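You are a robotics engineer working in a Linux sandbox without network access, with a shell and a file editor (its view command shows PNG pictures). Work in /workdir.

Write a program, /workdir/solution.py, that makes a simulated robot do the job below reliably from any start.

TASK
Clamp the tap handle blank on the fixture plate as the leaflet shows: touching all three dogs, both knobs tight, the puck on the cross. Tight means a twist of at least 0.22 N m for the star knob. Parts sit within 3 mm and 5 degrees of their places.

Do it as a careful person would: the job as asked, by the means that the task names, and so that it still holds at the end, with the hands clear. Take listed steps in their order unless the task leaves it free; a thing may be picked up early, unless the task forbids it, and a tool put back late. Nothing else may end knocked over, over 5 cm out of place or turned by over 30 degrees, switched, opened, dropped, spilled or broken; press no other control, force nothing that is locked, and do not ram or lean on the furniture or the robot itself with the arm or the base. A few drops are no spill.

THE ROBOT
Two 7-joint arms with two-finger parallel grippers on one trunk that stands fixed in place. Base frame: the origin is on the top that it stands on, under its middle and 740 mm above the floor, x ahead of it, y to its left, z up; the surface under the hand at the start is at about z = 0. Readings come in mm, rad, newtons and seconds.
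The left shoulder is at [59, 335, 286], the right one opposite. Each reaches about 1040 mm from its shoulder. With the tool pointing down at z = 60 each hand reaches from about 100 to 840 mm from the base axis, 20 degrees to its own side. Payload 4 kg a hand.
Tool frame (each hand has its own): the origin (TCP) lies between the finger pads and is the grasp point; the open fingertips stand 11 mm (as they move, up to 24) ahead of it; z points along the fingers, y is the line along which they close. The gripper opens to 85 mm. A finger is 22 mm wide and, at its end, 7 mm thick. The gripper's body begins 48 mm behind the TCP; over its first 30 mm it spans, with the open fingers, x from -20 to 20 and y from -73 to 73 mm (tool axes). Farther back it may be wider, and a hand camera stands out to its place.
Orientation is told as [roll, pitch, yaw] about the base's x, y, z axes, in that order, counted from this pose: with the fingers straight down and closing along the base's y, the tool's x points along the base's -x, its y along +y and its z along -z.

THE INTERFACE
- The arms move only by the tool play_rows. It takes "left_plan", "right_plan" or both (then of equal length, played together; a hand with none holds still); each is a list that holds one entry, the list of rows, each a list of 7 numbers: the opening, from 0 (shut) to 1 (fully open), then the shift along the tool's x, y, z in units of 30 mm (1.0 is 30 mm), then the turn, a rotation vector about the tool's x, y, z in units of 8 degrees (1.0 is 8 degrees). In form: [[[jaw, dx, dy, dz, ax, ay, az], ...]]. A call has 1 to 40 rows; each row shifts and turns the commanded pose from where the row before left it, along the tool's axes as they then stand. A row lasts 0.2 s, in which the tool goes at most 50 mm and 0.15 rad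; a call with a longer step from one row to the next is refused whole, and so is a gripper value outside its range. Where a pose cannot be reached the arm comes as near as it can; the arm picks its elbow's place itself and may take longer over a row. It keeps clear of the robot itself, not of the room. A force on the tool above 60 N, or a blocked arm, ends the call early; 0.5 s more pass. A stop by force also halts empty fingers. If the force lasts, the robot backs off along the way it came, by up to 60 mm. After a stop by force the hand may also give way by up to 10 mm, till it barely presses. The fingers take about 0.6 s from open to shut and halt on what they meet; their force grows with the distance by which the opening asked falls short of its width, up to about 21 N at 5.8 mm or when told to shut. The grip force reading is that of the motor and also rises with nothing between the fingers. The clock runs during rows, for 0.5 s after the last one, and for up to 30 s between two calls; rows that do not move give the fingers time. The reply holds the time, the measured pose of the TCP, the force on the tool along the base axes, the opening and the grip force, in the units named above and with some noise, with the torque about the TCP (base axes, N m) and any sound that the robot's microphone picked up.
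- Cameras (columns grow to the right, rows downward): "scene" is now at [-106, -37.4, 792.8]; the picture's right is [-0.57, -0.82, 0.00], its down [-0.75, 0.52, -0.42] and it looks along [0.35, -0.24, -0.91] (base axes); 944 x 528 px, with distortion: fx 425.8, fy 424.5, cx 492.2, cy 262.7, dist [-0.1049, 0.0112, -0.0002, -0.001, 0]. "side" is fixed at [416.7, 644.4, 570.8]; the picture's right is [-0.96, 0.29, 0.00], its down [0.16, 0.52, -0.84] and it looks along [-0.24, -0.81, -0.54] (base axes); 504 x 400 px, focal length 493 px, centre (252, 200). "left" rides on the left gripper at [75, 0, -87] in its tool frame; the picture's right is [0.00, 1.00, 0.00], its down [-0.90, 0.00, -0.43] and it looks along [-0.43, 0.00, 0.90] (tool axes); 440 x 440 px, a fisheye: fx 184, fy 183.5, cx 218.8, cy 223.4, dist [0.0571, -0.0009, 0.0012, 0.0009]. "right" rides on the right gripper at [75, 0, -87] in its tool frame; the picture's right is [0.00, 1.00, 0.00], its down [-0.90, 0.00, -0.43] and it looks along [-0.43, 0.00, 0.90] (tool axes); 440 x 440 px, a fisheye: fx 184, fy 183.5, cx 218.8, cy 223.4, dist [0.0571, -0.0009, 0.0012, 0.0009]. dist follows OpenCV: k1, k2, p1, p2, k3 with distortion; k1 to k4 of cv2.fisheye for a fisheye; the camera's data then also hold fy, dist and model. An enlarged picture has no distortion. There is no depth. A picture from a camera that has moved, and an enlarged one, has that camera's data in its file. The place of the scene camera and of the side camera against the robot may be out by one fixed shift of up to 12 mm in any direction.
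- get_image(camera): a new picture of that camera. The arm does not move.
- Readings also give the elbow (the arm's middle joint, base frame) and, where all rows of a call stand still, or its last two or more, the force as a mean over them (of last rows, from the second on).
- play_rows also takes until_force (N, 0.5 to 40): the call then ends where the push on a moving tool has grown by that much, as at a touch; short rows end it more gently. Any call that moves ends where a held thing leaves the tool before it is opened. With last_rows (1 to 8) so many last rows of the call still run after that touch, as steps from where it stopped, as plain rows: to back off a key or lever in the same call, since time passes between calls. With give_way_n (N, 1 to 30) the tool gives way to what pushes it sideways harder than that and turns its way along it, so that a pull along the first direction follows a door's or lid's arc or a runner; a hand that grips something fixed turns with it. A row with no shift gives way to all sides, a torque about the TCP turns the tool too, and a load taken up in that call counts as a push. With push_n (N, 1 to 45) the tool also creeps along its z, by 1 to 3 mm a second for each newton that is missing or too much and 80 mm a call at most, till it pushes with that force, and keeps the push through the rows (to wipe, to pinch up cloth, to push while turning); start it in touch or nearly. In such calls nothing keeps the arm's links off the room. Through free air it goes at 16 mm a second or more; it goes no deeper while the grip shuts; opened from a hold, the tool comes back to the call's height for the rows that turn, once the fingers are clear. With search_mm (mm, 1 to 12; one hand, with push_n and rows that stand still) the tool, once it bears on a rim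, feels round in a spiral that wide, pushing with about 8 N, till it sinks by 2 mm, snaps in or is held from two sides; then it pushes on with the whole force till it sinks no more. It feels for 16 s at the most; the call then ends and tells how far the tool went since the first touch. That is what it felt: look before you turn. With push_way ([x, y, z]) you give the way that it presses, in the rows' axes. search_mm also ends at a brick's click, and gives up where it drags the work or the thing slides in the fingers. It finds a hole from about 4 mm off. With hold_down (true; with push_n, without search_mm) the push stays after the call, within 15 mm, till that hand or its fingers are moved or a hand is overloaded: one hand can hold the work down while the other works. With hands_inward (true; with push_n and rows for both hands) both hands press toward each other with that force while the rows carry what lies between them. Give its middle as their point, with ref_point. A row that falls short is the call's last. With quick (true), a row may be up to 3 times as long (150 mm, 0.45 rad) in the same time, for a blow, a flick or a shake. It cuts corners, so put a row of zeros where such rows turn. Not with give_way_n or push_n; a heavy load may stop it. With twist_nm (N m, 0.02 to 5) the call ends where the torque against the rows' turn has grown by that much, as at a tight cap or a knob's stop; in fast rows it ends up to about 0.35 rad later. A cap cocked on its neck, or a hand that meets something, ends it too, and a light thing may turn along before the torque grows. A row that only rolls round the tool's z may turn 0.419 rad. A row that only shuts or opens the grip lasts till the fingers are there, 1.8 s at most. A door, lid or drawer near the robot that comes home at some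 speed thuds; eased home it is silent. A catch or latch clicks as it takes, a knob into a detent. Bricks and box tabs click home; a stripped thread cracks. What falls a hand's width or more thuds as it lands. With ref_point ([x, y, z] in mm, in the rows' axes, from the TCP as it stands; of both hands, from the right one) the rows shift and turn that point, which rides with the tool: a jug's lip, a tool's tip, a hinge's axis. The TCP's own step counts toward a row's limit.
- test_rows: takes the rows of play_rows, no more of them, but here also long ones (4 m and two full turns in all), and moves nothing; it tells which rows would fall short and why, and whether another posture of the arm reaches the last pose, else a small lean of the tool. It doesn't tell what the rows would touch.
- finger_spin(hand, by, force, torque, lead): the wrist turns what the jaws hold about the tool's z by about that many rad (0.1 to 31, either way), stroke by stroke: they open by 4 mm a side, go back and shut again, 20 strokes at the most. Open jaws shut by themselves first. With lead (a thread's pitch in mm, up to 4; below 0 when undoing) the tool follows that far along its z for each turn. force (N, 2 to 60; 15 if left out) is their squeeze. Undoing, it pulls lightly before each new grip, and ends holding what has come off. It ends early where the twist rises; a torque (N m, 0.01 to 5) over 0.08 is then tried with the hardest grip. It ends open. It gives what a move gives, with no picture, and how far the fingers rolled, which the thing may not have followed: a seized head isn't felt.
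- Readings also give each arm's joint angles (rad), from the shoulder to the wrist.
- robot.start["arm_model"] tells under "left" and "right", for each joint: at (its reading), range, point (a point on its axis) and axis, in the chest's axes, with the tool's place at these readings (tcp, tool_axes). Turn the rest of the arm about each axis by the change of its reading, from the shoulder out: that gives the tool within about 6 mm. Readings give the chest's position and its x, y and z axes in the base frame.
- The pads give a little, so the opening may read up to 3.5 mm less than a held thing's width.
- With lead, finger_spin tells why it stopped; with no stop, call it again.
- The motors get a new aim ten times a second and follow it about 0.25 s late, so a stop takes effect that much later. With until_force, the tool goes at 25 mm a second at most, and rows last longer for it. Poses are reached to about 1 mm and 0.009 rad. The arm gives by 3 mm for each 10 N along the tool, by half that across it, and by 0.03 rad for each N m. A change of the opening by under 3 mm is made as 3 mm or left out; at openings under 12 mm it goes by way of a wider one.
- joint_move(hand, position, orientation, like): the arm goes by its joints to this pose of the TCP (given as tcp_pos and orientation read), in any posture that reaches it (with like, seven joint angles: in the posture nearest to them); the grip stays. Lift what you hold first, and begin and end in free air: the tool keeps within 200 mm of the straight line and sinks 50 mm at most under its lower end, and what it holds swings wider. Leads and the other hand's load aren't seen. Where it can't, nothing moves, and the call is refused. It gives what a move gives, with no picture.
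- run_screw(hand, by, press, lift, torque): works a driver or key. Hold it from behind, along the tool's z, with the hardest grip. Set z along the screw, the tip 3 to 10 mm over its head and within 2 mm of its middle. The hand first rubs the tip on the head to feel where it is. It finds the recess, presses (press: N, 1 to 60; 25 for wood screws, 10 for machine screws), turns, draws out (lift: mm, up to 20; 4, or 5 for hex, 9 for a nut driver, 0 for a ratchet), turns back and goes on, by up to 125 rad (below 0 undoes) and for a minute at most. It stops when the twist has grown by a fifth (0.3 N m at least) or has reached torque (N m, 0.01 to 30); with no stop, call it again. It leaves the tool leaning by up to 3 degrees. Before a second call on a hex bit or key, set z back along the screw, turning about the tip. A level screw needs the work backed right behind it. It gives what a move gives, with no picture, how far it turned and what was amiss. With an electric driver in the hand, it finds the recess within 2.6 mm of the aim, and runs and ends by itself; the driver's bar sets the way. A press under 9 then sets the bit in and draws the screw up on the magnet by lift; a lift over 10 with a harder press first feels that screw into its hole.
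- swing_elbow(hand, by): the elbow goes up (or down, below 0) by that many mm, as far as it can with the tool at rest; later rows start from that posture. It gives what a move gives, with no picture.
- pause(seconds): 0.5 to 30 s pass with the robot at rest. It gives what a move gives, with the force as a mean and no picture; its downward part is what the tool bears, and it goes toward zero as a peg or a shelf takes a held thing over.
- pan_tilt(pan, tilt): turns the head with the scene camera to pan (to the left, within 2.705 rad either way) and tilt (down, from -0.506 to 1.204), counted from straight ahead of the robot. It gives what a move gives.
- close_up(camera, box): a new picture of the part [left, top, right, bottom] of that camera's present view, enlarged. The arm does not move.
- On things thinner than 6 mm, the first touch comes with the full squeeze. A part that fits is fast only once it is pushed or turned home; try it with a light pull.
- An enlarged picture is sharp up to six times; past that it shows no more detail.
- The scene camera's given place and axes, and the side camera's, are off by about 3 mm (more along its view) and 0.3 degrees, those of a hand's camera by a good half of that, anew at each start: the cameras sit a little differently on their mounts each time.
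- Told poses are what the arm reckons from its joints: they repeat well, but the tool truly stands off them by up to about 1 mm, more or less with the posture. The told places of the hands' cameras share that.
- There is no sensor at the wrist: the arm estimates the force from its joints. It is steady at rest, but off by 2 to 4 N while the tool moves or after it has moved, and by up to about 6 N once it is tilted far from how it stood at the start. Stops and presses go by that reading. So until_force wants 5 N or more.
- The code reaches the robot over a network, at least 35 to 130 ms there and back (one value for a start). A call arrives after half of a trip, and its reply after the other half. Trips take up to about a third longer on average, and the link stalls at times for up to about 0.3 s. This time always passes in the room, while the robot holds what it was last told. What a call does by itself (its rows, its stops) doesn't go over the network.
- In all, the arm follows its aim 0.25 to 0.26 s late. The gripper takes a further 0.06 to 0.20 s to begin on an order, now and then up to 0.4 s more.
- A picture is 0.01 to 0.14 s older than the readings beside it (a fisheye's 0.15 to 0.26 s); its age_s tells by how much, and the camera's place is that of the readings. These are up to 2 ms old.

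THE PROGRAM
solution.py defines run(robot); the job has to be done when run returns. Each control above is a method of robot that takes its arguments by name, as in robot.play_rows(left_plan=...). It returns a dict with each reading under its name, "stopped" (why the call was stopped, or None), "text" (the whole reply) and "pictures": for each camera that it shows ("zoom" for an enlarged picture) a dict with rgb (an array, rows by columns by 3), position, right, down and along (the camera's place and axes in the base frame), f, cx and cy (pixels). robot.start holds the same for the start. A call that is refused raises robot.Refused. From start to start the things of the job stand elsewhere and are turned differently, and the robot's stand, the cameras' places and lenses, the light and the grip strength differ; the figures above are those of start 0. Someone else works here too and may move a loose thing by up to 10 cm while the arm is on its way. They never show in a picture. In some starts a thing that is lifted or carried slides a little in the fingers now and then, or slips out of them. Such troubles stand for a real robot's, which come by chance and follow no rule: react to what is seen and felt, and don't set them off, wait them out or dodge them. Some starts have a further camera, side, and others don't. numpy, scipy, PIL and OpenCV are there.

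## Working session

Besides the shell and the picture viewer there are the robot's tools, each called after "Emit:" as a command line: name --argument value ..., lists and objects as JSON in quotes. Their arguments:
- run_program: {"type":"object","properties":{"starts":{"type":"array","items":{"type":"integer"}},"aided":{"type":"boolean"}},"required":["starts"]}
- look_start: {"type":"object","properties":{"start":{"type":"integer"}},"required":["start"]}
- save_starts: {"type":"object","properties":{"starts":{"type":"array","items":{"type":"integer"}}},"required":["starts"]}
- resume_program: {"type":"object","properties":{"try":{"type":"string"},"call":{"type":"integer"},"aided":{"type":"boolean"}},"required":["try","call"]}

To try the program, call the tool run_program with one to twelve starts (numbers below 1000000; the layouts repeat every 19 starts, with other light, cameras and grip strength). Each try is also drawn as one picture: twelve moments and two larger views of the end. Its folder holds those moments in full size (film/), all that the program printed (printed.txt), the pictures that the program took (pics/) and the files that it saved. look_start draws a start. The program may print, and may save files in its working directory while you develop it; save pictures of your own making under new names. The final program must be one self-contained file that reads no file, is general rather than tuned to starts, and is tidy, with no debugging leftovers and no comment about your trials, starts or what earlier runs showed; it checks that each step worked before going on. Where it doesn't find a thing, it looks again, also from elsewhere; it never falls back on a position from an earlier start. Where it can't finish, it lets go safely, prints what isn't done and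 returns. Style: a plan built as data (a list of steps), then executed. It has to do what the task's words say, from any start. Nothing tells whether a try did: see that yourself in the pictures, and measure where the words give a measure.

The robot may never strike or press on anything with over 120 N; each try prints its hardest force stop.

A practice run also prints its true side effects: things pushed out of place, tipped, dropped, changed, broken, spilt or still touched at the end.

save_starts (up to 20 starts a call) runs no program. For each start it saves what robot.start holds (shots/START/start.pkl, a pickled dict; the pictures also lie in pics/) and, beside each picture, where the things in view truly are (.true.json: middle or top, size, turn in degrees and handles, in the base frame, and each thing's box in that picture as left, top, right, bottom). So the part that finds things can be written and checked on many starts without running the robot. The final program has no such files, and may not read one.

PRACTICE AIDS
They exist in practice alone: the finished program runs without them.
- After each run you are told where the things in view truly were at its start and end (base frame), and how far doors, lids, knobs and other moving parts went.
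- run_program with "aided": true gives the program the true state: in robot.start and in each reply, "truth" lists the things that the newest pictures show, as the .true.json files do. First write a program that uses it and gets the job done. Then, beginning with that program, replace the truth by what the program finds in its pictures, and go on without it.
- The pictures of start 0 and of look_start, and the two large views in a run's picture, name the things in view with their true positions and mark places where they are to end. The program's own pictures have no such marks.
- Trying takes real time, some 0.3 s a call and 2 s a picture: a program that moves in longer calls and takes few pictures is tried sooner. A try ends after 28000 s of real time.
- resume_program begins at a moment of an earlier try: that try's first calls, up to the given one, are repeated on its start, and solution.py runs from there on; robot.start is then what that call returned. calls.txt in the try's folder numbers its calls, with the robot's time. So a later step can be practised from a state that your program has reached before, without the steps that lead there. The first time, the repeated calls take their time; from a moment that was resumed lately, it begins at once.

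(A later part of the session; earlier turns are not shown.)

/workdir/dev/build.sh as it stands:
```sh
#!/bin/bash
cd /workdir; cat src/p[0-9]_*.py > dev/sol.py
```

```bash
cd /workdir; cat src/p6*.py src/p7*.py
```

```text
# ---------------------------------------------------------------- choosing how to hold a thing

FINGER_ROOM = 9.0  # how much wider than a thing the fingers are opened
EASED = shift(z=2.5)  # coming close to what lies below costs less than coming close to what stands beside


@dataclass
class Grips:
    """Ways to hold a kind of thing at one width: tool poses in its frame, with a cost for holding it poorly."""
    width: float
    tools: np.ndarray
    costs: np.ndarray
    exact: bool = True  # whether the thing keeps its pose as the fingers shut


def rate_grips(width, centre, spots, axes, aside, depth):
    """Grips with the tips `depth` past the centre, and which of the spots around the centre their pads bear on."""
    tip = fingertip(width)
    tools = shift(*centre) @ axes @ DOWN @ shift(-aside, 0, depth - tip)
    local = carry(inverse(tools), centre + spots)
    on_pad = (np.abs(local[..., 0]) < 11) & (local[..., 2] < tip)
    contact = on_pad.sum(1) / on_pad.sum(1).max()
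    lever = norm(on_pad @ spots) / np.maximum(on_pad.sum(1), 1)
    return tools, np.where(contact > 0.3, 5 * (1 - contact) ** 2 + lever / 6 + np.abs(aside) / 12, np.inf), on_pad


@functools.cache
def grips_across(kind, max_pitch=135, by_pin=False):
    """Grips that close across a thing's body, or across its pin, pitched from its own upright by up to max_pitch."""
    solid = SOLIDS[kind][by_pin]
    width = 2 * solid.half_x if by_pin else WIDTHS[kind]
    if solid.round:
        pitch, aside, depth, flip = grid(range(-135, 136, 15), range(-9, 10, 3), np.arange(-4.5, 16, 2.5), [0])
        lines = [-8.3, 8.3] if solid.lobe_depth else [0]
    else:
        pitch, aside, depth, flip = grid(range(-40, 41, 8), [0], np.arange(-6, 11, 1.0), range(0, SYMMETRY[kind], 180))
        lines = range(-10, 11, 2)
    half_height = (solid.high - solid.low) / 2
    x, z = grid(lines, np.arange(0.5 - half_height, half_height))
    tools, costs, on_pad = rate_grips(width, np.array([solid.x, 0, solid.low + half_height]), np.c_[x, 0 * x, z],
                                      turn(Y, pitch) @ turn(Z, flip), aside, depth)
    usable = np.isfinite(costs) & (np.abs(pitch) <= max_pitch)
    if solid.lobe_depth:
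        usable &= on_pad.reshape(len(tools), 2, -1).sum(2).min(1) >= 3
    if not solid.round:
        usable &= lowest(tools, gripper_balls(width)) > 1.5
    if by_pin:
        balls = gripper_balls(width)
        usable &= (solid_distance(SOLIDS[kind][0], carry(tools, balls[:, :3])) - balls[:, 3]).min(1) > 1.5
    return Grips(width, tools[usable], (costs + np.abs(pitch) / 60 + 5 * by_pin)[usable])


@functools.cache
def grips_endwise(kind, skew=0):
    """Grips that close on the two ends of a round thing, or askew to its axis."""
    aside, depth, flip = grid(range(-9, 10, 3), np.arange(2, 11, 2.0), [0, 180])
    axes = turn(X, 90.0) @ turn(Z, float(skew))
    rims = np.vstack([rim for solid in SOLIDS[kind] for rim in rims_of(solid)]) @ axes[:3, :3]
    low, high = rims.min(0), rims.max(0)
    tools, costs, _ = rate_grips((high - low)[1], axes[:3, :3] @ (low + high) / 2, carry(axes @ turn(X, 90.0), circle(7, 0, 0, 0)),
                                 axes @ turn(Z, flip), aside, depth)
    usable = np.isfinite(costs)
    return Grips((high - low)[1], tools[usable], costs[usable] + (8 if skew else 3), exact=not skew)


def all_grips(kind, askew):
    """The families of grips by which a thing can at least be moved elsewhere."""
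    if askew:
        return [grips_endwise(kind, skew) for skew in range(-75, 76, 15) if skew and is_round(kind)]
    return [grips_across(kind), *([grips_endwise(kind)] if is_round(kind) else []),
            *([grips_across(kind, by_pin=True)] if kind in ('dog', 'post') else [])]


def alike(kind, pose):
    """The poses of a thing that can't be told from the given one; for a round thing one has a level y."""
    if SYMMETRY[kind] < 60 and tilt(pose) > 1:
        pose = pose @ turn(Z, np.degrees(np.arctan2(pose[2, 1], pose[2, 0])))
    return pose @ turn(Z, np.arange(0, 360, SYMMETRY[kind]))


def backed_off(tools, balls):
    """The poses from which hands come in along their fingers."""
    return tools @ shift(z=-np.maximum(65, (HIGH - lowest(tools, balls)) / np.maximum(-tools[..., 2, 2], 0.4)))


def cost_of_room(room):
    return np.where(room > 1.5, 0.2 * np.maximum(0, 6 - room) ** 2, np.inf)


class Options:
    """What it costs to have the hand at a thing, for each grip (rows) and each of its like poses (columns)."""

    def __init__(self, arm, thing, pose, grips, opening, roll):
        self.arm, self.thing, self.poses = arm, thing, alike(thing.kind, pose)
        self.open, self.shut = gripper_balls(opening), gripper_balls(grips.width)
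        self.rolls = turn(Z, np.arange(30, roll + 1, 30.0))
        self.tools = self.poses @ grips.tools[:, None]
        lean = angle(self.tools[..., :3, 2], -Z)
        usable = (lean < 63) & (lowest(self.tools, self.shut[:8]) > 1.5)
        self.plain, self.cost = np.full((2, *lean.shape), np.inf)
        self.checked = np.zeros(lean.shape, bool)
        if usable.any():
            self.plain[usable] = (lean[usable] / 25) ** 2 + 0.3 * arm.effort(self.tools[usable])
        for failure in arm.failures:
            distance, degrees = apart(self.tools, failure)
            self.plain += 4 * (distance < 120) * (degrees < 25)
        usable = np.isfinite(self.plain)
        if usable.any():
            room = arm.clearance(np.array([np.eye(4), EASED])[:, None] @ self.tools[usable], self.shut[:8], [thing])
            self.cost[usable] = np.where(room[0] > 1.5, self.plain[usable] + cost_of_room(room[1]), np.inf)

    def check(self, rows):
        """Brings the cost of the best option of each of these grips up to date with the whole way in and out."""
        columns = self.cost[rows].argmin(1)
        fresh = ~self.checked[rows, columns]
        if not fresh.any():
            return
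        index = rows[fresh], columns[fresh]
        tools = EASED @ self.tools[index][:, None]
        hover, rolled = backed_off(tools, self.open), tools @ self.rolls
        empty = np.concatenate([tools @ shift(z=-np.array([0, 8, 20, 40])), rolled], 1)
        loaded = shift(z=np.array([0, 15, 40, 90])) @ tools
        room = np.min([self.arm.clearance(empty, self.open, [self.thing]).min(1),
                       self.arm.clearance(loaded, self.shut, [self.thing]).min(1),
                       self.arm.clearance(hover, self.open, [self.thing]).min(1) - 4], 0)
        joints, reach = self.arm.posture(np.concatenate([tools, hover, loaded[:, -1:], rolled], 1))
        free = (reach.min(1) > 0.04) & (self.arm.link_clearance(joints[:, :3]).min(1) > 5)
        self.cost[index] = np.where(free, self.plain[index] + cost_of_room(room), np.inf)
        self.checked[index] = True

    def sure_cost(self):
        return np.where(self.checked, self.cost, np.inf)


@dataclass
class Move:
    """A way for an arm to take a thing and to set it at a target."""
    cost: float
    arm: Arm
    thing: Thing
    grips: Grips
    opening: float
    grip: np.ndarray  # the tool's pose in the thing's frame
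    start: np.ndarray  # the thing's pose now, as this grip counts it
    target: np.ndarray


def plan_move(arm, thing, grips, target=None, room=FINGER_ROOM, roll=0):
    """The cheapest free way to hold a thing where it is and at the target, where the hand can then roll; or None."""
    poses = [pose for pose in (None if thing is arm.held else thing.pose, target) if pose is not None]
    ends = [Options(arm, thing, pose, grips, grips.width + room, roll * (pose is poses[-1])) for pose in poses]
    for _ in range(40):
        hoped = grips.costs + sum(end.cost.min(1) for end in ends)
        sure = grips.costs + sum(end.sure_cost().min(1) for end in ends)
        if sure.min() <= hoped.min() + 0.4:
            break
        for end in ends:
            end.check(np.argsort(hoped)[:min(30, np.isfinite(hoped).sum())])
    row = sure.argmin()
    if np.isinf(sure[row]):
        return None
    start, target = (end.poses[end.sure_cost()[row].argmin()] for end in (ends[0], ends[-1]))
    return Move(sure[row], arm, thing, grips, grips.width + room, grips.tools[row], start, target)


def cheapest(moves, good_enough=5.0):
    """The first good move, else the cheapest; or None."""
    best = None
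    for move in filter(None, moves):
        best = move if best is None or move.cost < best.cost else best
        if best.cost < good_enough:
            break
    return best


# ---------------------------------------------------------------- the robot as a whole

class Cell:
    """The robot, with what it knows of the table. One arm works at a time; the other rests at its side."""

    def __init__(self, robot):
        self.robot, self.reply = robot, robot.start
        self.world = World()
        self.arms = [Arm(self, side, robot.start) for side in ('left', 'right')]
        for arm in self.arms:
            arm.camera = Camera(self, arm.side, robot.start['pictures'][arm.side], arm)
        self.scene = Camera(self, 'scene', robot.start['pictures']['scene'])
        self.trunk = [Thing('mast', np.eye(4))] + [arm.column for arm in self.arms]

    def call(self, control, **arguments):
        self.reply = getattr(self.robot, control)(**arguments)

    def make_way_for(self, arm):
        """Brings the other arm, or both, to rest."""
        for other in self.arms:
            if other is not arm and not other.resting:
                other.travel(other.rest)

    def arms_for(self, point):
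        """The arms, the handier one for a place first."""
        return sorted(self.arms, key=lambda arm: norm((point - arm.shoulder)[:2]) + 450 * arm.resting)

    def turn_head(self, pan):
        self.call('pan_tilt', pan=pan, tilt=1.2)
        self.scene.mount = picture_pose(self.robot.get_image(camera='scene')['pictures']['scene'])

    def view_from_elsewhere(self, arm, point, half_width, earlier=(), height=None, yaw=None):
        """Brings a hand's camera over the point, well away from the earlier views, and takes a picture."""
        self.make_way_for(arm)
        height = height or max(160 + 0.4 * half_width, 1.75 * half_width)
        yaws = np.r_[heading(arm.pose @ DOWN), np.arange(0, 360, 30.0)] if yaw is None else [yaw]
        slant, azimuth, yaws, lean, rise = grid([0.3, 0.5, 0.7], np.radians(np.arange(0, 360, 30)), yaws,
                                                [0, 15, 30, -15], [0, 40, 110])
        eyes = point + (height + rise)[:, None] * np.c_[slant * np.cos(azimuth), slant * np.sin(azimuth), 1 + 0 * slant]
        poses = frame(np.eye(3), eyes) @ turn(unit(np.cross(Z, point - arm.shoulder)), lean) @ turn(Z, yaws) @ DOWN
        poses = poses @ shift(*-origin(arm.camera.mount))
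        off_axis = angle((poses @ arm.camera.mount)[:, :3, 2], point - eyes)
        cost = np.maximum(arm.effort(poses), apart(poses, arm.pose)[0] / 200)
        cost += 2 * slant ** 2 + np.abs(lean) / 30 + rise / 20 + np.where(off_axis < 35, (off_axis / 25) ** 2, np.inf)
        for view in earlier:
            cost[angle(eyes - point, view.eye - point) < 30] = np.inf
        balls = arm.balls()
        for index in np.argsort(cost)[:min(400, np.isfinite(cost).sum())]:
            sight = np.linspace(eyes[index], point, 20)[2:-4]
            in_the_way = norm(sight[:, None] - carry(poses[index], balls[:, :3])) - balls[:, 3]
            if (in_the_way.min(1) > np.linspace(3, 20, len(sight))).all() \
                    and arm.clearance(poses[index], balls, floor=HIGH - 18) > 18 \
                    and self.world.distance_to_things(sight, self.trunk).min() > 0:
                path = arm.route(poses[index])
                if path:
                    arm.go(*path)
                    return arm.camera.look(point, half_width)
        return None


def close_half_width(kind):
    return max(50, EXTENT[kind] - 8)


class Scout:
    """Finds the things, and keeps the knowledge of them up to date."""

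    def __init__(self, cell):
        self.cell, self.world = cell, cell.world
        self.unused_overview = None

    def overview(self, pan=-0.1):
        """With the arms out of the way: a wide view of the table, and sharper views of its parts."""
        self.cell.make_way_for(None)
        self.cell.turn_head(pan)
        wide = [self.cell.scene.look([330, -100, 0], 720)]
        sharp = [self.cell.scene.look([x, y, 15], 235) for x in (165, 385) for y in (220, -130, -480)]
        links = [link for arm in self.cell.arms for link in arm.at_rest]
        for view in wide + sharp:
            view.cover_things(self.cell.trunk + links + self.world.all('leaflet'))
        return wide, sharp

    def find_fixture(self, kind, wide, sharp):
        wide = [view.without(self.world.things) for view in wide]
        views, freedom, flips = (wide, SLIDING, [0]) if kind == 'leaflet' else (sharp, LEVEL, [0, 180])
        rated = []
        for guess in sightings(kind, wide)[:3]:
            fit(guess, wide, SLIDING, reaches=(10, 8, 6, 5, 4, 3, 2))
            for flip in flips:
                thing = fit(Thing(kind, guess.pose @ turn(Z, flip)), views, freedom, reaches=(8, 6, *WIDE_REACHES))
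                rated.append((support(thing, views)[0], thing))
        score, thing = max(rated, key=lambda item: item[0], default=(0, None))
        if score < CONFIRMED:
            raise Trouble(f'the {kind} was not found')
        return thing

    def survey(self, pan):
        """Finds the plate, the pin board and the leaflet, and trues the cameras on the plate."""
        self.world.things.clear()
        wide, sharp = self.overview(pan)
        for kind in FIXTURES:
            self.world.add(self.find_fixture(kind, wide, sharp))
        plate, scene = self.world.plate, self.cell.scene
        as_seen = plate.pose
        plate.pose = shift(z=-as_seen[2, 3]) @ as_seen
        for arm in self.cell.arms:
            views = self.calibration_views(arm, origin(plate.pose) + PLATE_TOP * Z)
            place = origin(plate.pose)[:2]
            plate.pose = search('plate', views, [turn(Z, heading(plate.pose))], place - 20, place + 20, [9], 2, 1)[0][1]
            calibrate(plate, views)
            if support(plate, views)[0] < CONFIRMED:
                raise Trouble(f'the {arm.side} camera does not make out the plate')
        change = plate.pose @ inverse(as_seen)
        scene.correction = inverse(scene.mount) @ change @ scene.mount @ scene.correction
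        calibrate(plate, sharp + views)
        for thing, views in zip(self.world.things[1:], (sharp, wide)):
            thing.pose = change @ thing.pose
            thing.pose[2, 3] = 0
            fit(thing, views, SLIDING, reaches=(8, 6, *WIDE_REACHES))
        for view in wide + sharp:
            view.cover_things(self.world.all('leaflet'))
        self.unused_overview = wide, sharp

    def calibration_views(self, arm, point):
        facing = np.degrees(np.arctan2(*(arm.shoulder - point)[1::-1]))
        views = [self.cell.view_from_elsewhere(arm, point, 120, height=200, yaw=facing + yaw) for yaw in (-70, 0, 70)]
        if not any(views):
            raise Trouble(f'the {arm.side} camera finds no place to look at the plate from')
        return list(filter(None, views))

    def hand_view(self, point, half_width):
        """A view of a place by whichever hand can take it, in a list."""
        views = (self.cell.view_from_elsewhere(arm, point, half_width) for arm in self.cell.arms_for(point))
        return list(itertools.islice(filter(None, views), 1))

    def searches(self):
        """Views to look for missing things in, from the likeliest places on: for large things and for small ones."""
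        last_place = self.world.lost[-1].centre if self.world.lost else np.array([300.0, 0, 20])
        while self.world.lost:
            thing = self.world.lost.pop()
            if self.world.missing(thing.kind):
                views = self.hand_view(np.r_[thing.centre[:2], 20], min(220, 100 + EXTENT[thing.kind]))
                yield views, views
        (wide, sharp), self.unused_overview = self.unused_overview or self.overview(), None
        if any(self.world.missing(kind) for kind in PARTS if not is_round(kind)):
            wide = wide + self.hand_view(self.cell.arms[1].shoulder * [1, 1, 0] + [235, -150, 20], 220)
        yield wide, sharp
        places = np.stack(grid([170, 400], [-560, -310, -60, 190, 440], [20]), -1)
        for place in sorted(places, key=lambda place: norm(place - last_place)):
            views = self.hand_view(place, 160)
            yield views, views

    def take_stock(self):
        """Makes sure that the place of every part is known."""
        searches = self.searches()
        while missing := [kind for kind in PARTS if self.world.missing(kind)]:
            large, small = next(searches, (None, None))
            if large is None:
                raise Trouble('not found: ' + ', '.join(missing))
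            for kind in missing:
                views = [view.without(self.world.things) for view in (small if is_round(kind) else large)]
                guesses = [guess for guess in sightings(kind, views) if not self.is_taken(guess)]
                for guess in guesses[:self.world.missing(kind) + 1]:
                    if self.world.missing(kind):
                        self.inspect(guess)
        self.world.lost.clear()

    def is_taken(self, thing):
        """Whether a known part is where this one is thought to be."""
        return any(norm(thing.centre - other.centre) < 11 for other in self.world.things if other.kind in PARTS)

    def inspect(self, guess, expected=False):
        """Looks at a place from two sides, and takes in the thing if it is there."""
        half_width, views = close_half_width(guess.kind), []
        for arm in self.cell.arms_for(guess.centre):
            while len(views) < 2 and (view := self.cell.view_from_elsewhere(arm, guess.centre, half_width, views)):
                views.append(view)
        if len(views) < 2:
            return None
        thing = fit(copy.copy(guess), views, LEVEL, self.world, WIDE_REACHES[2:])
        if not expected or support(thing, views, self.world)[0] < CONVINCING:
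            score, thing = identify(guess, [view.without(self.world.things) for view in views], self.world)
            if score < CONFIRMED or self.is_taken(thing):
                return None
        self.world.add(thing)
        for blank in self.world.all('blank'):
            if thing.kind == 'puck' and norm(thing.centre - blank.centre) < 30:
                seen = fit(copy.copy(blank), views, LEVEL, World(set(self.world.things) - {blank}), WIDE_REACHES[1:])
                thing.pose = blank.pose @ inverse(seen.pose) @ thing.pose
        return thing

    def follow_plate(self, view):
        """Corrects the place of the plate by a view of it, and with it that of all that stands on it."""
        plate = self.world.plate
        before = inverse(plate.pose)
        fit(plate, [view], SLIDING, self.world)
        for thing in self.world.things:
            if thing.kind in PARTS and solid_distance(SOLIDS['plate'][0], carry(before, thing.centre[None] * [1, 1, 0]) + Z) < 0:
                thing.pose = plate.pose @ before @ thing.pose

    def review(self, view, thing):
        """Corrects the place of a part by a view of it, and forgets the parts that are missing from that view."""
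        for part in [other for other in self.world.things if other.kind in PARTS]:
            if part is thing:
                fit(part, [view], SLIDING, self.world, WIDE_REACHES[2:])
            score, share = support(part, [view], self.world)
            if share > 0.7 and score < (0.3 if part is thing else 0.1):
                self.world.forget(part)
```

```bash
cd /workdir; cat src/p8*.py src/p9*.py
```

```text
# ---------------------------------------------------------------- the steps of the job

@dataclass(frozen=True, eq=False)
class Step:
    """What to do, with which kind of thing, and where: in the plate's frame, whose z = 0 is the table."""
    action: str
    kind: str
    place: tuple = (0, 0, 0)
    heading: float = 0.0

    def __str__(self):
        return f'{self.action} the {self.kind} at {self.place[:2]}'


ENTRY = {'dog': 13.5, 'post': 13.5, 'bar': 20.0}  # how far a part slides into its hole or onto its stud
SHORT_OF_DOGS = shift(6, -4)  # where long parts are set down, to be pushed home afterwards
PLAY = {'strip': 14, 'blank': 14, 'puck': 1.8}  # how far from its place a part may be seen; 6 in a hole or on a stud
MAX_GAP = 0.6  # between a long part and a dog
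STUD_TOP, THREAD_PITCH = 70.0, 1.25
SNUG_TWIST, FINAL_TWIST = 0.25, 0.4  # N m
PARKING_SPOTS = [(22.5, -42.5), (-22.5, -42.5), (0, -55), (22.5, -76), (-22.5, -76), (135, -42.5), (-135, -42.5)]
PARKING_RESTS = {  # pegs are laid down; a puck or knob that is let go of at a slant falls upright
    'dog': attitudes((90,), 45), 'post': attitudes((90,), 45), 'bar': turn(Z, np.array([0, 180, 90, 270.0])),
    'puck': attitudes((0, 20, 38, 55, 90), 90), 'knob': attitudes((0, 20, 38, 55, 90), 90),
}


class Worker:
    """Carries the steps out. Whether a part is in its place is always judged by where it was last seen."""

    def __init__(self, cell, plan):
        self.cell, self.world, self.plan = cell, cell.world, plan
        self.scout = Scout(cell)
        self.finished = set()  # the steps whose result can't be told from a part's place
        self.tries = Counter()

    # the state of the job

    def place_of(self, step):
        return self.world.plate.pose @ shift(*step.place) @ turn(Z, step.heading)

    def occupant(self, step):
        """The part that sits at a step's place, or None."""
        for thing in self.world.all(step.kind):
            x, y, z = origin(inverse(self.place_of(step)) @ thing.pose)
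            askew = apart(alike(thing.kind, thing.pose), self.place_of(step))[1].min()
            if np.hypot(x, y) < PLAY.get(step.kind, 6) and -3.5 < z < (10.5 if step.kind == 'knob' else 3.5) \
                    and (tilt(thing.pose) < 5 if is_round(step.kind) else askew < 3.5):
                return thing
        return None

    def open_places(self, kind):
        return [step for step in self.plan if (step.action, step.kind) == ('put', kind) and not self.is_done(step)]

    def loose(self):
        placed = [self.occupant(step) for step in self.plan if step.action == 'put']
        return [thing for thing in self.world.things if thing.kind in PARTS and thing not in placed]

    def is_done(self, step):
        return self.occupant(step) is not None if step.action == 'put' else step in self.finished

    def gaps(self, step):
        """Measures in close pictures how far a long part is from each of the three dogs."""
        part, gaps = self.occupant(step), []
        for dog_step in (other for other in self.plan if other.kind == 'dog'):
            dog = self.occupant(dog_step)
            part.pose, dog.pose = self.place_of(step), self.place_of(dog_step)
            views = self.scout.hand_view(dog.centre, 40)
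            if not views:
                raise Trouble('there is no place to look at the dogs from')
            seen = [fit(copy.copy(thing), views, SLIDING, World(set(self.world.things) - {thing}), WIDE_REACHES[1:])
                    for thing in (part, dog)]
            place = carry(inverse(seen[0].pose), origin(seen[1].pose)[None]) * [1, 1, 0] + Z
            gaps.append(solid_distance(SOLIDS[step.kind][0], place)[0] - WIDTHS['dog'] / 2)
        return np.array(gaps)

    # handling

    def approach(self, move):
        """Brings the open hand round a thing, after a last look at it."""
        arm, thing = move.arm, move.thing
        grip = inverse(thing.pose) @ move.start @ move.grip
        self.cell.make_way_for(arm)
        arm.opening = move.opening
        arm.travel(backed_off(thing.pose @ grip, arm.balls()))
        before, along = thing.centre, thing.pose[:3, 0]
        toward_end = np.sign((origin(arm.camera.pose) - before) @ along) * max(0, SOLIDS[thing.kind][0].half_x - 60)
        self.scout.review(arm.camera.look(before + toward_end * along, close_half_width(thing.kind) - abs(toward_end) / 2), thing)
        if self.world.lost or norm(thing.centre - before) > 3.5:
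            raise Trouble(f'something has moved at the {thing.kind}')
        goal = thing.pose @ grip
        if arm.feel(goal @ shift(z=-25)) > 4 or arm.feel(goal) > 3:
            self.world.forget(thing)
            arm.fail(goal, f'the fingers met something on their way to the {thing.kind}')

    def shut_on(self, move):
        arm = move.arm
        arm.set_opening(0)
        if not (move.grips.width - 4.5 if move.grips.exact else 6) < arm.width < move.grips.width + 4.5:
            arm.fail(arm.pose, f'the fingers closed to {arm.width:.0f} mm, which is not the width of the {move.thing.kind}')

    def pick(self, move):
        arm, thing = move.arm, move.thing
        start = inverse(thing.pose) @ move.start
        self.approach(move)
        x, _, z = origin(inverse(arm.pose) @ thing.pose @ start) - origin(inverse(move.grip))
        self.world.forget(thing)
        self.shut_on(move)
        self.world.lost.remove(thing)
        self.finished -= {step for step in self.finished if (step.action, step.kind) == ('snug', thing.kind)}
        arm.held, arm.hold, arm.held_width = thing, shift(x, 0, z) @ inverse(move.grip), move.grips.width
        if arm.feel(shift(z=15) @ arm.pose, force=12) > 5:
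            arm.give_up_load()
            arm.fail(arm.pose, f'the {thing.kind} is stuck')
        arm.go(shift(z=max(15, HIGH - lowest(arm.pose, arm.balls()))) @ arm.pose)

    def check_hold(self, arm):
        """Looks whether the load has slid or turned in the fingers."""
        kind, tool = arm.held.kind, arm.pose
        resting = Thing(kind, tool @ arm.hold)
        point = origin(tool @ shift(x=100, z=15)) if kind in ('strip', 'blank') else resting.centre
        views = [arm.camera.look(point, min(70, EXTENT[kind] + 5))]
        freedom = np.zeros((4, 6))
        freedom[:3, :3], freedom[3, 3:] = tool[:3, :3].T, tool[:3, 1]
        rated = []
        for drop, swing, turns in [(0, 0, False), *itertools.product((0, 4, 8), (0, -12, 12), [True])]:
            pose = shift(z=-drop) @ tool @ shift(z=15) @ turn(Y, swing) @ shift(z=-15) @ arm.hold
            thing = fit(Thing(kind, pose), views, freedom[:3 + turns], reaches=WIDE_REACHES[2:])
            rated.append((support(thing, views)[0] * (1 if turns else 1.2), thing))
        score, thing = max(rated, key=lambda item: item[0])
        aside = (thing.centre - resting.centre) @ tool[:3, 1]
        hold = shift(y=-aside) @ inverse(tool) @ thing.pose
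        distance, degrees = apart(hold, arm.hold)
        if score > 0.3 and (distance > 4 or degrees > 3):
            arm.hold = hold

    def lower(self, arm, target, entry):
        """Carries the load over the target and lowers it; tells how far above the target it came to rest."""
        plate, balls = self.world.plate, arm.balls()
        on_plate = inverse(plate.pose) @ target
        goal = target @ inverse(arm.hold)
        arm.travel(shift(z=max(entry + 15, HIGH - lowest(goal, balls))) @ goal)
        self.check_hold(arm)
        view = arm.camera.look(origin(target), 110)
        view.cover_things([Thing(arm.held.kind, arm.pose @ arm.hold)])
        self.scout.follow_plate(view)
        goal = plate.pose @ on_plate @ inverse(arm.hold)
        arm.go(shift(z=origin(arm.pose - goal)[2]) @ goal)
        if arm.feel(shift(z=entry + 6) @ goal) < 4:
            arm.go(shift(z=entry + 4) @ goal)
            arm.feel(goal, beyond=-4 * Z, force=6)
        return origin(arm.pose - goal)[2]

    def feel_for_hole(self, arm, push, reach):
        """Presses down and feels round till the load sinks; tells how far it sank."""
        before = arm.pose
        arm.play([arm.row()] * 3, push_n=push, search_mm=reach, push_way=arm.own_axes(-Z))
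        return origin(before - arm.pose)[2]

    def start_thread(self, arm):
        """Centres the knob on its stud, gives it a third of a turn, and tells whether it then resists a pull."""
        self.feel_for_hole(arm, 6, 3)
        arm.roll(119, push_n=5)
        return arm.feel(shift(z=7) @ arm.pose, force=6) > 3

    def seat(self, arm, target):
        """Brings the load to rest at the target; tells whether it got there."""
        kind = arm.held.kind
        entry = ENTRY.get(kind, 0)
        left = self.lower(arm, target, entry)
        if kind == 'knob':
            return left < 4 and self.start_thread(arm)
        if entry and 3 < left < entry + 5:
            left -= self.feel_for_hole(arm, 10, 4)
        return left < max(4, entry - 6)

    def release(self, arm):
        """Lets go of the load, draws the hand back and looks at where the thing has come to lie."""
        thing = arm.give_up_load()
        arm.set_opening(arm.held_width + FINGER_ROOM)
        self.withdraw(arm)
        if self.scout.inspect(levelled(thing) if tilt(thing.pose) < 10 else thing, expected=tilt(thing.pose) < 10):
            self.world.lost.remove(thing)

    def withdraw(self, arm):
        if lowest(arm.pose, arm.balls()) < HIGH - 5:
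            arm.go(arm.pose @ shift(z=-20), backed_off(arm.pose, arm.balls()))

    def target_of(self, step):
        """Where a step's part is let go of."""
        if step.kind == 'knob':
            return shift(z=STUD_TOP - 1 - step.place[2]) @ self.place_of(step)
        return self.place_of(step) @ SHORT_OF_DOGS if step.kind in ('strip', 'blank') else self.place_of(step)

    def direct_move(self, thing, step):
        """A move that brings a part straight to its place; a knob is held upright, so that it can be turned."""
        grips, roll = (grips_across('knob', 0), 120) if thing.kind == 'knob' else (grips_across(thing.kind), 0)
        target = self.target_of(step)
        arms = self.cell.arms_for((thing.centre + origin(target)) / 2)
        return cheapest(plan_move(arm, thing, grips, target, roll=roll) for arm in arms)

    def is_free(self, kind, pose, things, room):
        balls = carry_balls(pose, balls_of(kind))
        return (World(things).distance_to_things(balls[:, :3]) - balls[:, 3]).min() > room

    def parking_poses(self, thing):
        """Poses in which a part can be left on free spots of the plate, the best first."""
        others = [other for other in self.world.things if other is not thing and other is not self.world.plate]
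        rims = np.vstack([rim for solid in SOLIDS[thing.kind] for rim in rims_of(solid)])
        for rest in PARKING_RESTS.get(thing.kind, ()):
            rest = rest @ shift(*-Thing(thing.kind, np.eye(4)).centre)
            rest = shift(z=PLATE_TOP - carry(rest, rims)[:, 2].min()) @ rest
            poses = (self.world.plate.pose @ shift(*spot) @ rest for spot in PARKING_SPOTS)
            yield from itertools.islice((pose for pose in poses if self.is_free(thing.kind, pose, others, 12)), 2)

    def parking_move(self, thing, askew):
        """A move that leaves a part where it is easier to take for its own step; or None."""
        step = self.open_places(thing.kind)[0]
        takes = sorted(((move.cost, arm, grips) for arm in self.cell.arms for grips in all_grips(thing.kind, askew)
                        if (move := plan_move(arm, thing, grips))), key=lambda take: take[0])
        fallback = None
        for pose in self.parking_poses(thing) if takes else ():
            onward = self.direct_move(Thing(thing.kind, pose), step) if tilt(pose) < 1 or thing.kind in ENTRY else True
            if onward or fallback is None:
                move = cheapest((plan_move(arm, thing, grips, pose) for _, arm, grips in takes), takes[0][0] + 5)
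                if move and onward:
                    return move
                fallback = fallback or move
        return fallback

    def choose(self, things, step):
        """The move for a step; of the last two parts of a kind it leaves one that can be brought to the other place."""
        moves = (self.direct_move(thing, step) for thing in sorted(things, key=lambda thing: round(tilt(thing.pose) / 20)))
        if len(things) == 2 and step.kind in ('bar', 'knob'):
            moves = list(moves)
            for move in filter(None, moves):
                other = things[things[0] is move.thing]
                move.cost += 10 * (self.direct_move(other, self.open_places(step.kind)[1]) is None)
        return cheapest(moves)

    def park_one(self, things):
        """Moves the first of these things that can be moved to a parking spot."""
        move = next(filter(None, (self.parking_move(thing, askew) for askew in (False, True) for thing in things)), None)
        if move is None:
            self.world.forget(things[0])
            raise Trouble(f'there is no way to take the {things[0].kind}')
        self.pick(move)
        self.lower(move.arm, move.target, 0)
        self.release(move.arm)

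    # actions

    def survey(self, step):
        self.scout.survey(pan=(-0.1, 0.15, -0.35)[self.tries[step] % 3])
        self.finished.add(step)

    def put(self, step):
        loose = self.loose()
        things = [thing for thing in loose if thing.kind == step.kind]
        in_the_way = [thing for thing in loose if thing not in things
                      and not self.is_free(step.kind, self.target_of(step), [thing], 5)]
        if in_the_way:
            return self.park_one(in_the_way)
        move = self.choose(things, step)
        if move is None:
            near = [other for other in loose if min(norm(other.centre - thing.centre) for thing in things) < 70]
            return self.park_one(sorted(near, key=lambda thing: thing.kind != step.kind))
        arm = move.arm
        self.pick(move)
        for _ in range(3):
            if self.seat(arm, move.target):
                return self.release(arm)
            arm.go(shift(z=max(5, HIGH - lowest(arm.pose, arm.balls()))) @ arm.pose)
        arm.fail(arm.pose, f'the {step.kind} does not go into its place')

    def snug(self, step):
        """Sees to it that a long part touches all three dogs."""
        thing = self.occupant(step)
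        if norm(origin(thing.pose - self.place_of(step))[:2]) > 2 or self.gaps(step).max() > MAX_GAP:
            self.push_home(thing, self.place_of(step))
            if self.gaps(step).max() > MAX_GAP:
                self.look_again(thing, self.place_of(step))
                raise Trouble(f'the {step.kind} does not touch all three dogs')
        self.finished.add(step)

    def push_home(self, thing, place):
        """Presses a long part against the two dogs at its side with one finger, and wipes it along to the third."""
        grips = grips_across(thing.kind, 0)
        move = cheapest(plan_move(arm, thing, grips, room=16) for arm in self.cell.arms_for(thing.centre))
        if move is None:
            raise Trouble(f'there is no way to push the {thing.kind}')
        arm, (along, across) = move.arm, place[:3, :2].T
        self.approach(move)
        u, v, _ = origin(inverse(place) @ thing.pose)
        arm.feel(arm.pose @ shift(z=fingertip(grips.width) - fingertip(move.opening)))
        arm.feel(shift(*((11 - v) * across)) @ arm.pose, force=5)
        wipe = shift(*(-(max(u, 0) + 6) * along)) @ arm.pose
        arm.play(arm.rows([wipe], step=1.5), push_n=6, push_way=arm.own_axes(across))
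        arm.play(arm.rows([shift(*(-10 * across)) @ arm.pose]) + [arm.row()])
        thing.pose = place
        self.withdraw(arm)

    def look_again(self, thing, expected):
        self.world.things.remove(thing)
        found = self.scout.inspect(Thing(thing.kind, expected), expected=True)
        if not found:
            self.world.lost.append(thing)
        return found

    def tighten(self, step):
        """Screws a knob down, stroke by stroke, till it takes the twist."""
        knob = self.occupant(step)
        for stroke in (240, 180, 120, 60):
            if move := cheapest(plan_move(arm, knob, grips_across('knob', 0), room=13, roll=stroke)
                                for arm in self.cell.arms_for(knob.centre)):
                break
        else:
            raise Trouble('there is no room to turn the knob')
        arm, tight = move.arm, False
        self.approach(move)
        first = heading(arm.pose)

        def turned():
            return (first - heading(arm.pose) + 30) % 360 - 30

        for _ in range(12 * 360 // stroke):
            self.shut_on(move)
            if arm.roll(stroke - turned(), THREAD_PITCH, twist_nm=SNUG_TWIST):
                arm.set_opening(move.opening)
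                self.shut_on(move)
                tight = 'torque' in (arm.roll(30, THREAD_PITCH, step=1.2, twist_nm=FINAL_TWIST) or '')
            arm.set_opening(move.opening)
            if tight:
                break
            arm.roll(-60 * ((turned() + 5) // 60))
        expected = shift(*origin(self.place_of(step))) @ turn(Z, heading(arm.pose @ inverse(move.grip)))
        self.withdraw(arm)
        knob = self.look_again(knob, expected)
        if not (tight and knob and abs(origin(knob.pose - expected)[2]) < 3):
            raise Trouble('the knob is not tight on its bar')
        self.finished.add(step)

    def check(self, step):
        """Draws the hands clear and looks once more at all the parts."""
        _, views = self.scout.overview()
        for thing in [thing for thing in self.world.things if thing.kind in PARTS]:
            score, share = support(thing, views, self.world)
            if share > 0.6 and score < 0.15:
                self.world.forget(thing)
        if not self.world.lost:
            self.finished.add(step)

    def recover(self):
        """After trouble: sets down what is held, opens the fingers and draws the hands back."""
        for arm in self.cell.arms:
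            if arm.held:
                self.put_aside(arm)
            elif arm.opening == 0:
                arm.set_opening(arm.width + FINGER_ROOM)
            self.withdraw(arm)

    def put_aside(self, arm):
        thing = arm.held
        if lowest(arm.pose, arm.balls()) > HIGH - 25:
            grips = Grips(arm.held_width, inverse(arm.hold)[None], np.zeros(1))
            poses = itertools.chain(self.parking_poses(thing), [thing.pose])
            move = next(filter(None, (plan_move(arm, thing, grips, pose) for pose in poses)), None)
            if move:
                self.lower(arm, move.target, 0)
            else:
                arm.feel(shift(z=-lowest(arm.pose, arm.balls())) @ arm.pose)
        self.release(arm)


# ---------------------------------------------------------------- the plan

STOCK_PLACE = (-2, 34.5)  # the middle of a long part that touches all three dogs
PLAN = [
    Step('survey', 'plate'),
    *(Step('put', 'dog', (*hole, 18)) for hole in ((-135, 25), (-45, 70), (90, 70))),
    Step('put', 'strip', (*STOCK_PLACE, 18)),
    Step('snug', 'strip', (*STOCK_PLACE, 18)),
    Step('put', 'blank', (*STOCK_PLACE, 26)),
    Step('snug', 'blank', (*STOCK_PLACE, 26)),
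    *(Step('put', 'post', (u, -65, 18)) for u, _ in STUDS),
    *(Step('put', 'bar', (*stud, 50), heading=90) for stud in STUDS),
    Step('snug', 'blank', (*STOCK_PLACE, 26)),
    *(Step('put', 'knob', (*stud, 62)) for stud in STUDS),
    *(Step('tighten', 'knob', (*stud, 62)) for stud in STUDS),
    Step('put', 'puck', (*STOCK_PLACE, 50)),
    Step('check', 'plate'),
]
MAX_TRIES = 12


def run(robot):
    worker = Worker(Cell(robot), PLAN)
    troubles = (Trouble, robot.Refused)

    def undone():
        return [step for step in PLAN if not worker.is_done(step)]

    while undone() and max(worker.tries.values(), default=0) < MAX_TRIES:
        step = undone()[0]
        try:
            worker.recover()
            if step.action != 'survey':
                worker.scout.take_stock()
                step = undone()[0]
            getattr(worker, step.action)(step)
        except troubles as trouble:
            print(f'Trouble with "{step}": {trouble}')
        worker.tries[step] += 1
    try:
        worker.recover()
        worker.cell.make_way_for(None)
    except troubles as trouble:
        print(f'Trouble on the way to rest: {trouble}')
    print('Not done: ' + '; '.join(map(str, undone())) if undone() else 'The blank is clamped.')
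```

```bash
cd /workdir; cat dev/harness.py dev/deploy.sh dev/lg.sh; cat /tmp/td.out
```

```text
# ======================= development harness (not part of the final program)
import builtins, time, traceback, pickle, resource
np.set_printoptions(precision=1, suppress=True, linewidth=220)
_logf = open('log.txt', 'a')
_S = dict(t=0, truth=[], n=0, pics=0, fmax=0)
def log(*a): builtins.print(f"[{_S['t']:6.1f} c{_S['n']}]", *a, file=_logf, flush=True)
def print(*a):
    log('PRINT', *a); builtins.print(f"{_S['t']:.0f}s", str(a[0])[:200])
_NAMES={'fixture plate':'plate','brass stop dog':'dog','fiberboard spoil strip':'strip','walnut tap handle blank':'blank','touch-off puck':'puck','heel post':'post','clamp bar':'bar','star knob':'knob','fixture leaflet':'leaflet','pin board':'board'}
_ZC=dict(dog=4.25,post=9.25,knob=11.5,puck=8,strip=4,blank=12,bar=6,plate=35,board=14,leaflet=0)
def _mid(t): return carry(t.pose, np.array([[-4.5*(t.kind=='bar'),0,_ZC[t.kind]]]))[0]
def _true(t):
    c=[x for x in _S['truth'] if _NAMES.get(x['name'])==t.kind]
    if not c: return 'no truth'
    x=min(c,key=lambda x:norm(np.array(x['centre'])-_mid(t)))
    return f"err {_mid(t)-x['centre']} trueT{x['tilt']} yaw{x['yaw']}"
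def _d(t): return f"{t.kind} {_mid(t)} T{tilt(t.pose):.1f} h{heading(t.pose):.1f}"
class _Proxy:
    def __init__(s, r): s.r=r; s.start=r.start; s.Refused=r.Refused
    def __getattr__(s, name):
        f=getattr(s.r,name)
        def g(**k):
            r=f(**k); _S['n']+=1; _S['t']=r.get('time_s',_S['t'])
            if r.get('truth') is not None: _S['truth']=r['truth']
            if name=='swing_elbow': log('   SWING',k,np.array(r[k['hand']+'_joint angles']),np.array(r[k['hand']+'_elbow']),np.array(r[k['hand']+'_tcp_pos']),r['stopped'])
            if name=='close_up': _S['pics']+=1; log('   pic',_S['pics'],k)
            for h in('left','right'):
                if h+'_plan' in k:
                    rows=k[h+'_plan'][0]; F=np.array(r[h+'_wrist_force'])
                    snd={a:b for a,b in r.items() if any(w in a for w in('sound','hear','micro'))}
                    if 'left the tool' in (r['stopped'] or ''): log('SLIP',r['text'][:120],list(r),[(x['name'],x['centre'],x['tilt']) for x in _S['truth']][:0])
                    log('   ',h[0].upper(),len(rows),'jaw',round(rows[-1][0]*85),{a:(np.round(b,2).tolist() if isinstance(b,list) else b) for a,b in k.items() if 'plan' not in a} or '','->',np.array(r[h+'_tcp_pos']),np.degrees(r[h+'_orientation']),'F',F,'Tz',r[h+'_ft_torque'][2],'w',r[h+'_width'],'j',np.array(r[h+'_joint angles']),(r['stopped'] or '')[:150],snd or '')
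                    if snd and any(snd.values()): _S.setdefault('sounds',[]).append((round(_S['t']),*snd.values()))
            return r
        return g
def _wrap(cls,name,pre=None,post=None):
    f=getattr(cls,name) if cls else globals()[name]
    def g(*a,**k):
        x=pre(*a,**k) if pre else None
        r=f(*a,**k)
        if post: post(r,x,*a,**k)
        return r
    if cls: setattr(cls,name,g)
    else: globals()[name]=g
for _a in('survey','put','snug','tighten','check'):
    _wrap(Worker,_a,lambda s,step:log('STEP',step,'cpu',round(time.process_time())))
_wrap(Worker,'pick',lambda s,m:log(' PICK',m.arm.side,_d(m.thing),'cost',round(m.cost,1),'width',round(m.grips.width,1),'lean',round(angle((m.start@m.grip)[:3,2],-Z)),round(angle((m.target@m.grip)[:3,2],-Z)),'to',origin(m.target)))
_wrap(Worker,'park_one',lambda s,t:log(' PARK',[_d(x) for x in t]))
_wrap(Worker,'put_aside',lambda s,a:log(' PUT ASIDE'))
def _hold(r,old,s,arm):
    t=Thing(arm.held.kind,arm.pose@arm.hold); ch=arm.hold@inverse(old); o=Thing(t.kind,arm.pose@old)
    log(' HOLD',t.kind,'shift',(t.centre-o.centre)@arm.pose[:3,:3],'turn',np.degrees(rotation_between(np.eye(4),ch)),'| old',_true(o),'| new',_true(t),'sup',_S['sups'][0],max(_S['sups'][1:]),'pic',_S['pics'])
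_wrap(Worker,'check_hold',lambda s,arm:(_S.__setitem__('sups',[]),arm.hold.copy())[1],_hold)
_wrap(None,'support',None,lambda r,x,t,*a:_S.setdefault('sups',[]).append(round(float(r[0]),2)))
_wrap(Worker,'lower',lambda s,*a:s.world.plate.pose.copy(),lambda r,x,s,*a:log(' LOWER left',round(r,1),'plate moved',origin(s.world.plate.pose-x)[:2],round(heading(s.world.plate.pose)-heading(x),2)))
_wrap(Worker,'feel_for_hole',None,lambda r,x,*a:log(' SEARCH sank',round(r,1)))
_wrap(Worker,'start_thread',None,lambda r,x,*a:log(' THREAD',r))
_wrap(Worker,'gaps',None,lambda r,x,s,st:log(' GAPS',st.kind,r.round(2).tolist(),'pic',_S['pics']))
_wrap(None,'identify',None,lambda r,x,*a:log('  identify',round(r[0],2),_d(r[1])))
_wrap(Scout,'inspect',lambda s,g,**k:(log(' INSPECT',_d(g),k),_S.__setitem__('sups',[]))[0],lambda r,x,*a,**k:log('  found',_d(r),_true(r),_S['sups'][:1]) if r else log('  NOT found'))
_wrap(Scout,'review',lambda s,v,t:(_S.__setitem__('sups',[]),t.centre)[1],lambda r,x,s,v,t:log(' REVIEW',t.kind,'moved',t.centre-x,_true(t),_S['sups'],'lost',[_d(q) for q in s.world.lost]))
_wrap(Scout,'find_fixture',None,lambda r,x,s,k,w,sh:log(' FIXTURE',_d(r),_true(r)))
_wrap(Scout,'survey',None,lambda r,x,s,**k:log(' SURVEY',[(_d(t),_true(t)) for t in s.world.things]))
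_wrap(Scout,'overview',lambda *a,**k:log(' OVERVIEW'))
_wrap(Scout,'hand_view',lambda s,p,h:log(' HANDVIEW',p,h))
_run=run
def run(robot):
    t0=time.time()
    try: _run(_Proxy(robot))
    except BaseException:
        log(traceback.format_exc()); builtins.print(traceback.format_exc()[-900:])
    builtins.print(f"sim {_S['t']:.0f}s real {time.time()-t0:.0f}s cpu {time.process_time():.0f}s calls {_S['n']} pics {_S['pics']} mem {resource.getrusage(0).ru_maxrss//1024}",_S.get('sounds',''))
#!/bin/bash
cd /workdir; dev/build.sh; cat dev/sol.py dev/harness.py > solution.py; python -c "import ast;ast.parse(open('solution.py').read())"; python -m pyflakes dev/sol.py 2>/dev/null
#!/bin/bash
# lg.sh run start from to  : log lines between two sim times
awk -v a=$3 -v b=$4 '{t=substr($0,2,6)+0} t>=a&&t<=b' /workdir/runs/$1_start$2/log.txt | grep -v '  pic' | sed -e "s/stopped in row \([0-9]*\) ([a-z]* hand): /STOP\1 /; s/the force on the tool changed.*/force/; s/the torque grew.*/torque/; s/it sank and bears.*/sank/; s/{'until_force': \([0-9.]*\)}/UF\1/; s/  */ /g; s/\[ /[/g; s/ \]/]/g; s/0\.0, //g" | cut -c1-${5:-200}
ok   dog s0 L0 [186. 100.  35.] board[-104.   -0.] plate[ 109. -225.] T35 dogL5(35>0) 0.3
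ok   dog s1 L1 [ 256. -171.   26.] board[  12. -384.] plate[72. 37.] T91 PARK:dogL4(1>0)T91 dogL13(46>45) 1.5
ok   dog s2 L2 [210. 301.  20.] board[-46. 100.] plate[-402.  -10.] T92 PARK:dogR9(2>15)T91 dogL13(46>45) 1.6
ok   dog s3 L3 [405. 136.  20.] board[115. -14.] plate[-287.  134.] T91 PARK:dogL4(1>0)T91 dogL17(31>60) 1.1
ok   dog s4 L4 [453. 147.   8.] board[163.  -3.] plate[-297.  183.] T91 PARK:dogL3(1>0)T91 dogL14(31>60) 0.8
ok   dog s5 L5 [ 369. -206.   11.] board[  79. -356.] plate[55. 98.] T180 PARK:dogL20(45>45)ET91 PARK:dogL3(1>0)T91 dogL13(46>45) 5.1
ok   dog s6 L6 [295. 289.   8.] board[  5. 139.] plate[-423.  111.] T91 PARK:dogR5(1>15)T91 dogL17(31>60) 0.9
ok   dog s7 L7 [ 262. -292.   26.] board[  25. -399.] plate[93. 42.] T91 PARK:dogL4(1>0)T91 dogL13(46>45) 1.5
ok   dog s8 L8 [ 121. -233.    8.] board[-170. -483.] plate[101. 133.] T91 PARK:dogL4(15>0)T91 dogL16(31>60) 1.3
ok   dog s9 L9 [259. 261.  35.] board[-31.  11.] plate[-153.  300.] T94 dogL15(49>45) 0.3
ok   dog s10 L10 [237. 168.  31.] board[-53.  18.] plate[  74. -255.] T52 dogR8(22>30) 0.3
ok   dog s11 L11 [205. 250.  25.] board[-85. 100.] plate[-400.  -66.] T34 dogR10(20>15) 0.6
ok   dog s12 L12 [195. -68.  26.] board[ -95. -318.] plate[66. 24.] T91 PARK:dogL4(1>15)T91 PARK:dogL3(15>15)T91 dogL15(31>60) 2.0
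ok   dog s13 L13 [ 350. -246.   26.] board[  41. -341.] plate[46. 80.] T91 PARK:dogL4(1>0)T91 dogL13(46>45) 1.6
ok   dog s14 L14 [140. 282.   8.] board[-148.   24.] plate[ 221. -313.] T91 PARK:dogR5(14>15)T91 dogL17(31>60) 0.9
ok   dog s15 L15 [ 261. -288.   26.] board[  21. -388.] plate[88. 41.] T91 PARK:dogL4(1>0)T91 dogL13(46>45) 1.3
ok   dog s16 L16 [313.  66.  20.] board[ 87. -37.] plate[-265.   94.] T91 PARK:dogL5(15>0)T91 dogL13(46>45) 1.3
ok   dog s17 L17 [164.  28.  26.] board[ -87. -159.] plate[-119.  -19.] T91 dogL14(46>45) 0.2
ok   dog s18 L18 [ 298. -133.   26.] board[   8. -333.] plate[34. 27.] T91 PARK:dogL4(1>0)T91 dogL13(46>45) 1.7
```

```bash
cd /workdir; pkill -f td.py; dev/deploy.sh; free -m; df -h /workdir | tail -1
```

```text
               total        used        free      shared  buff/cache   available
Mem:            3984         374        3514          13         319        3610
Swap:              0           0           0
/dev/vda        252G  2.9G   79G   4% /
```

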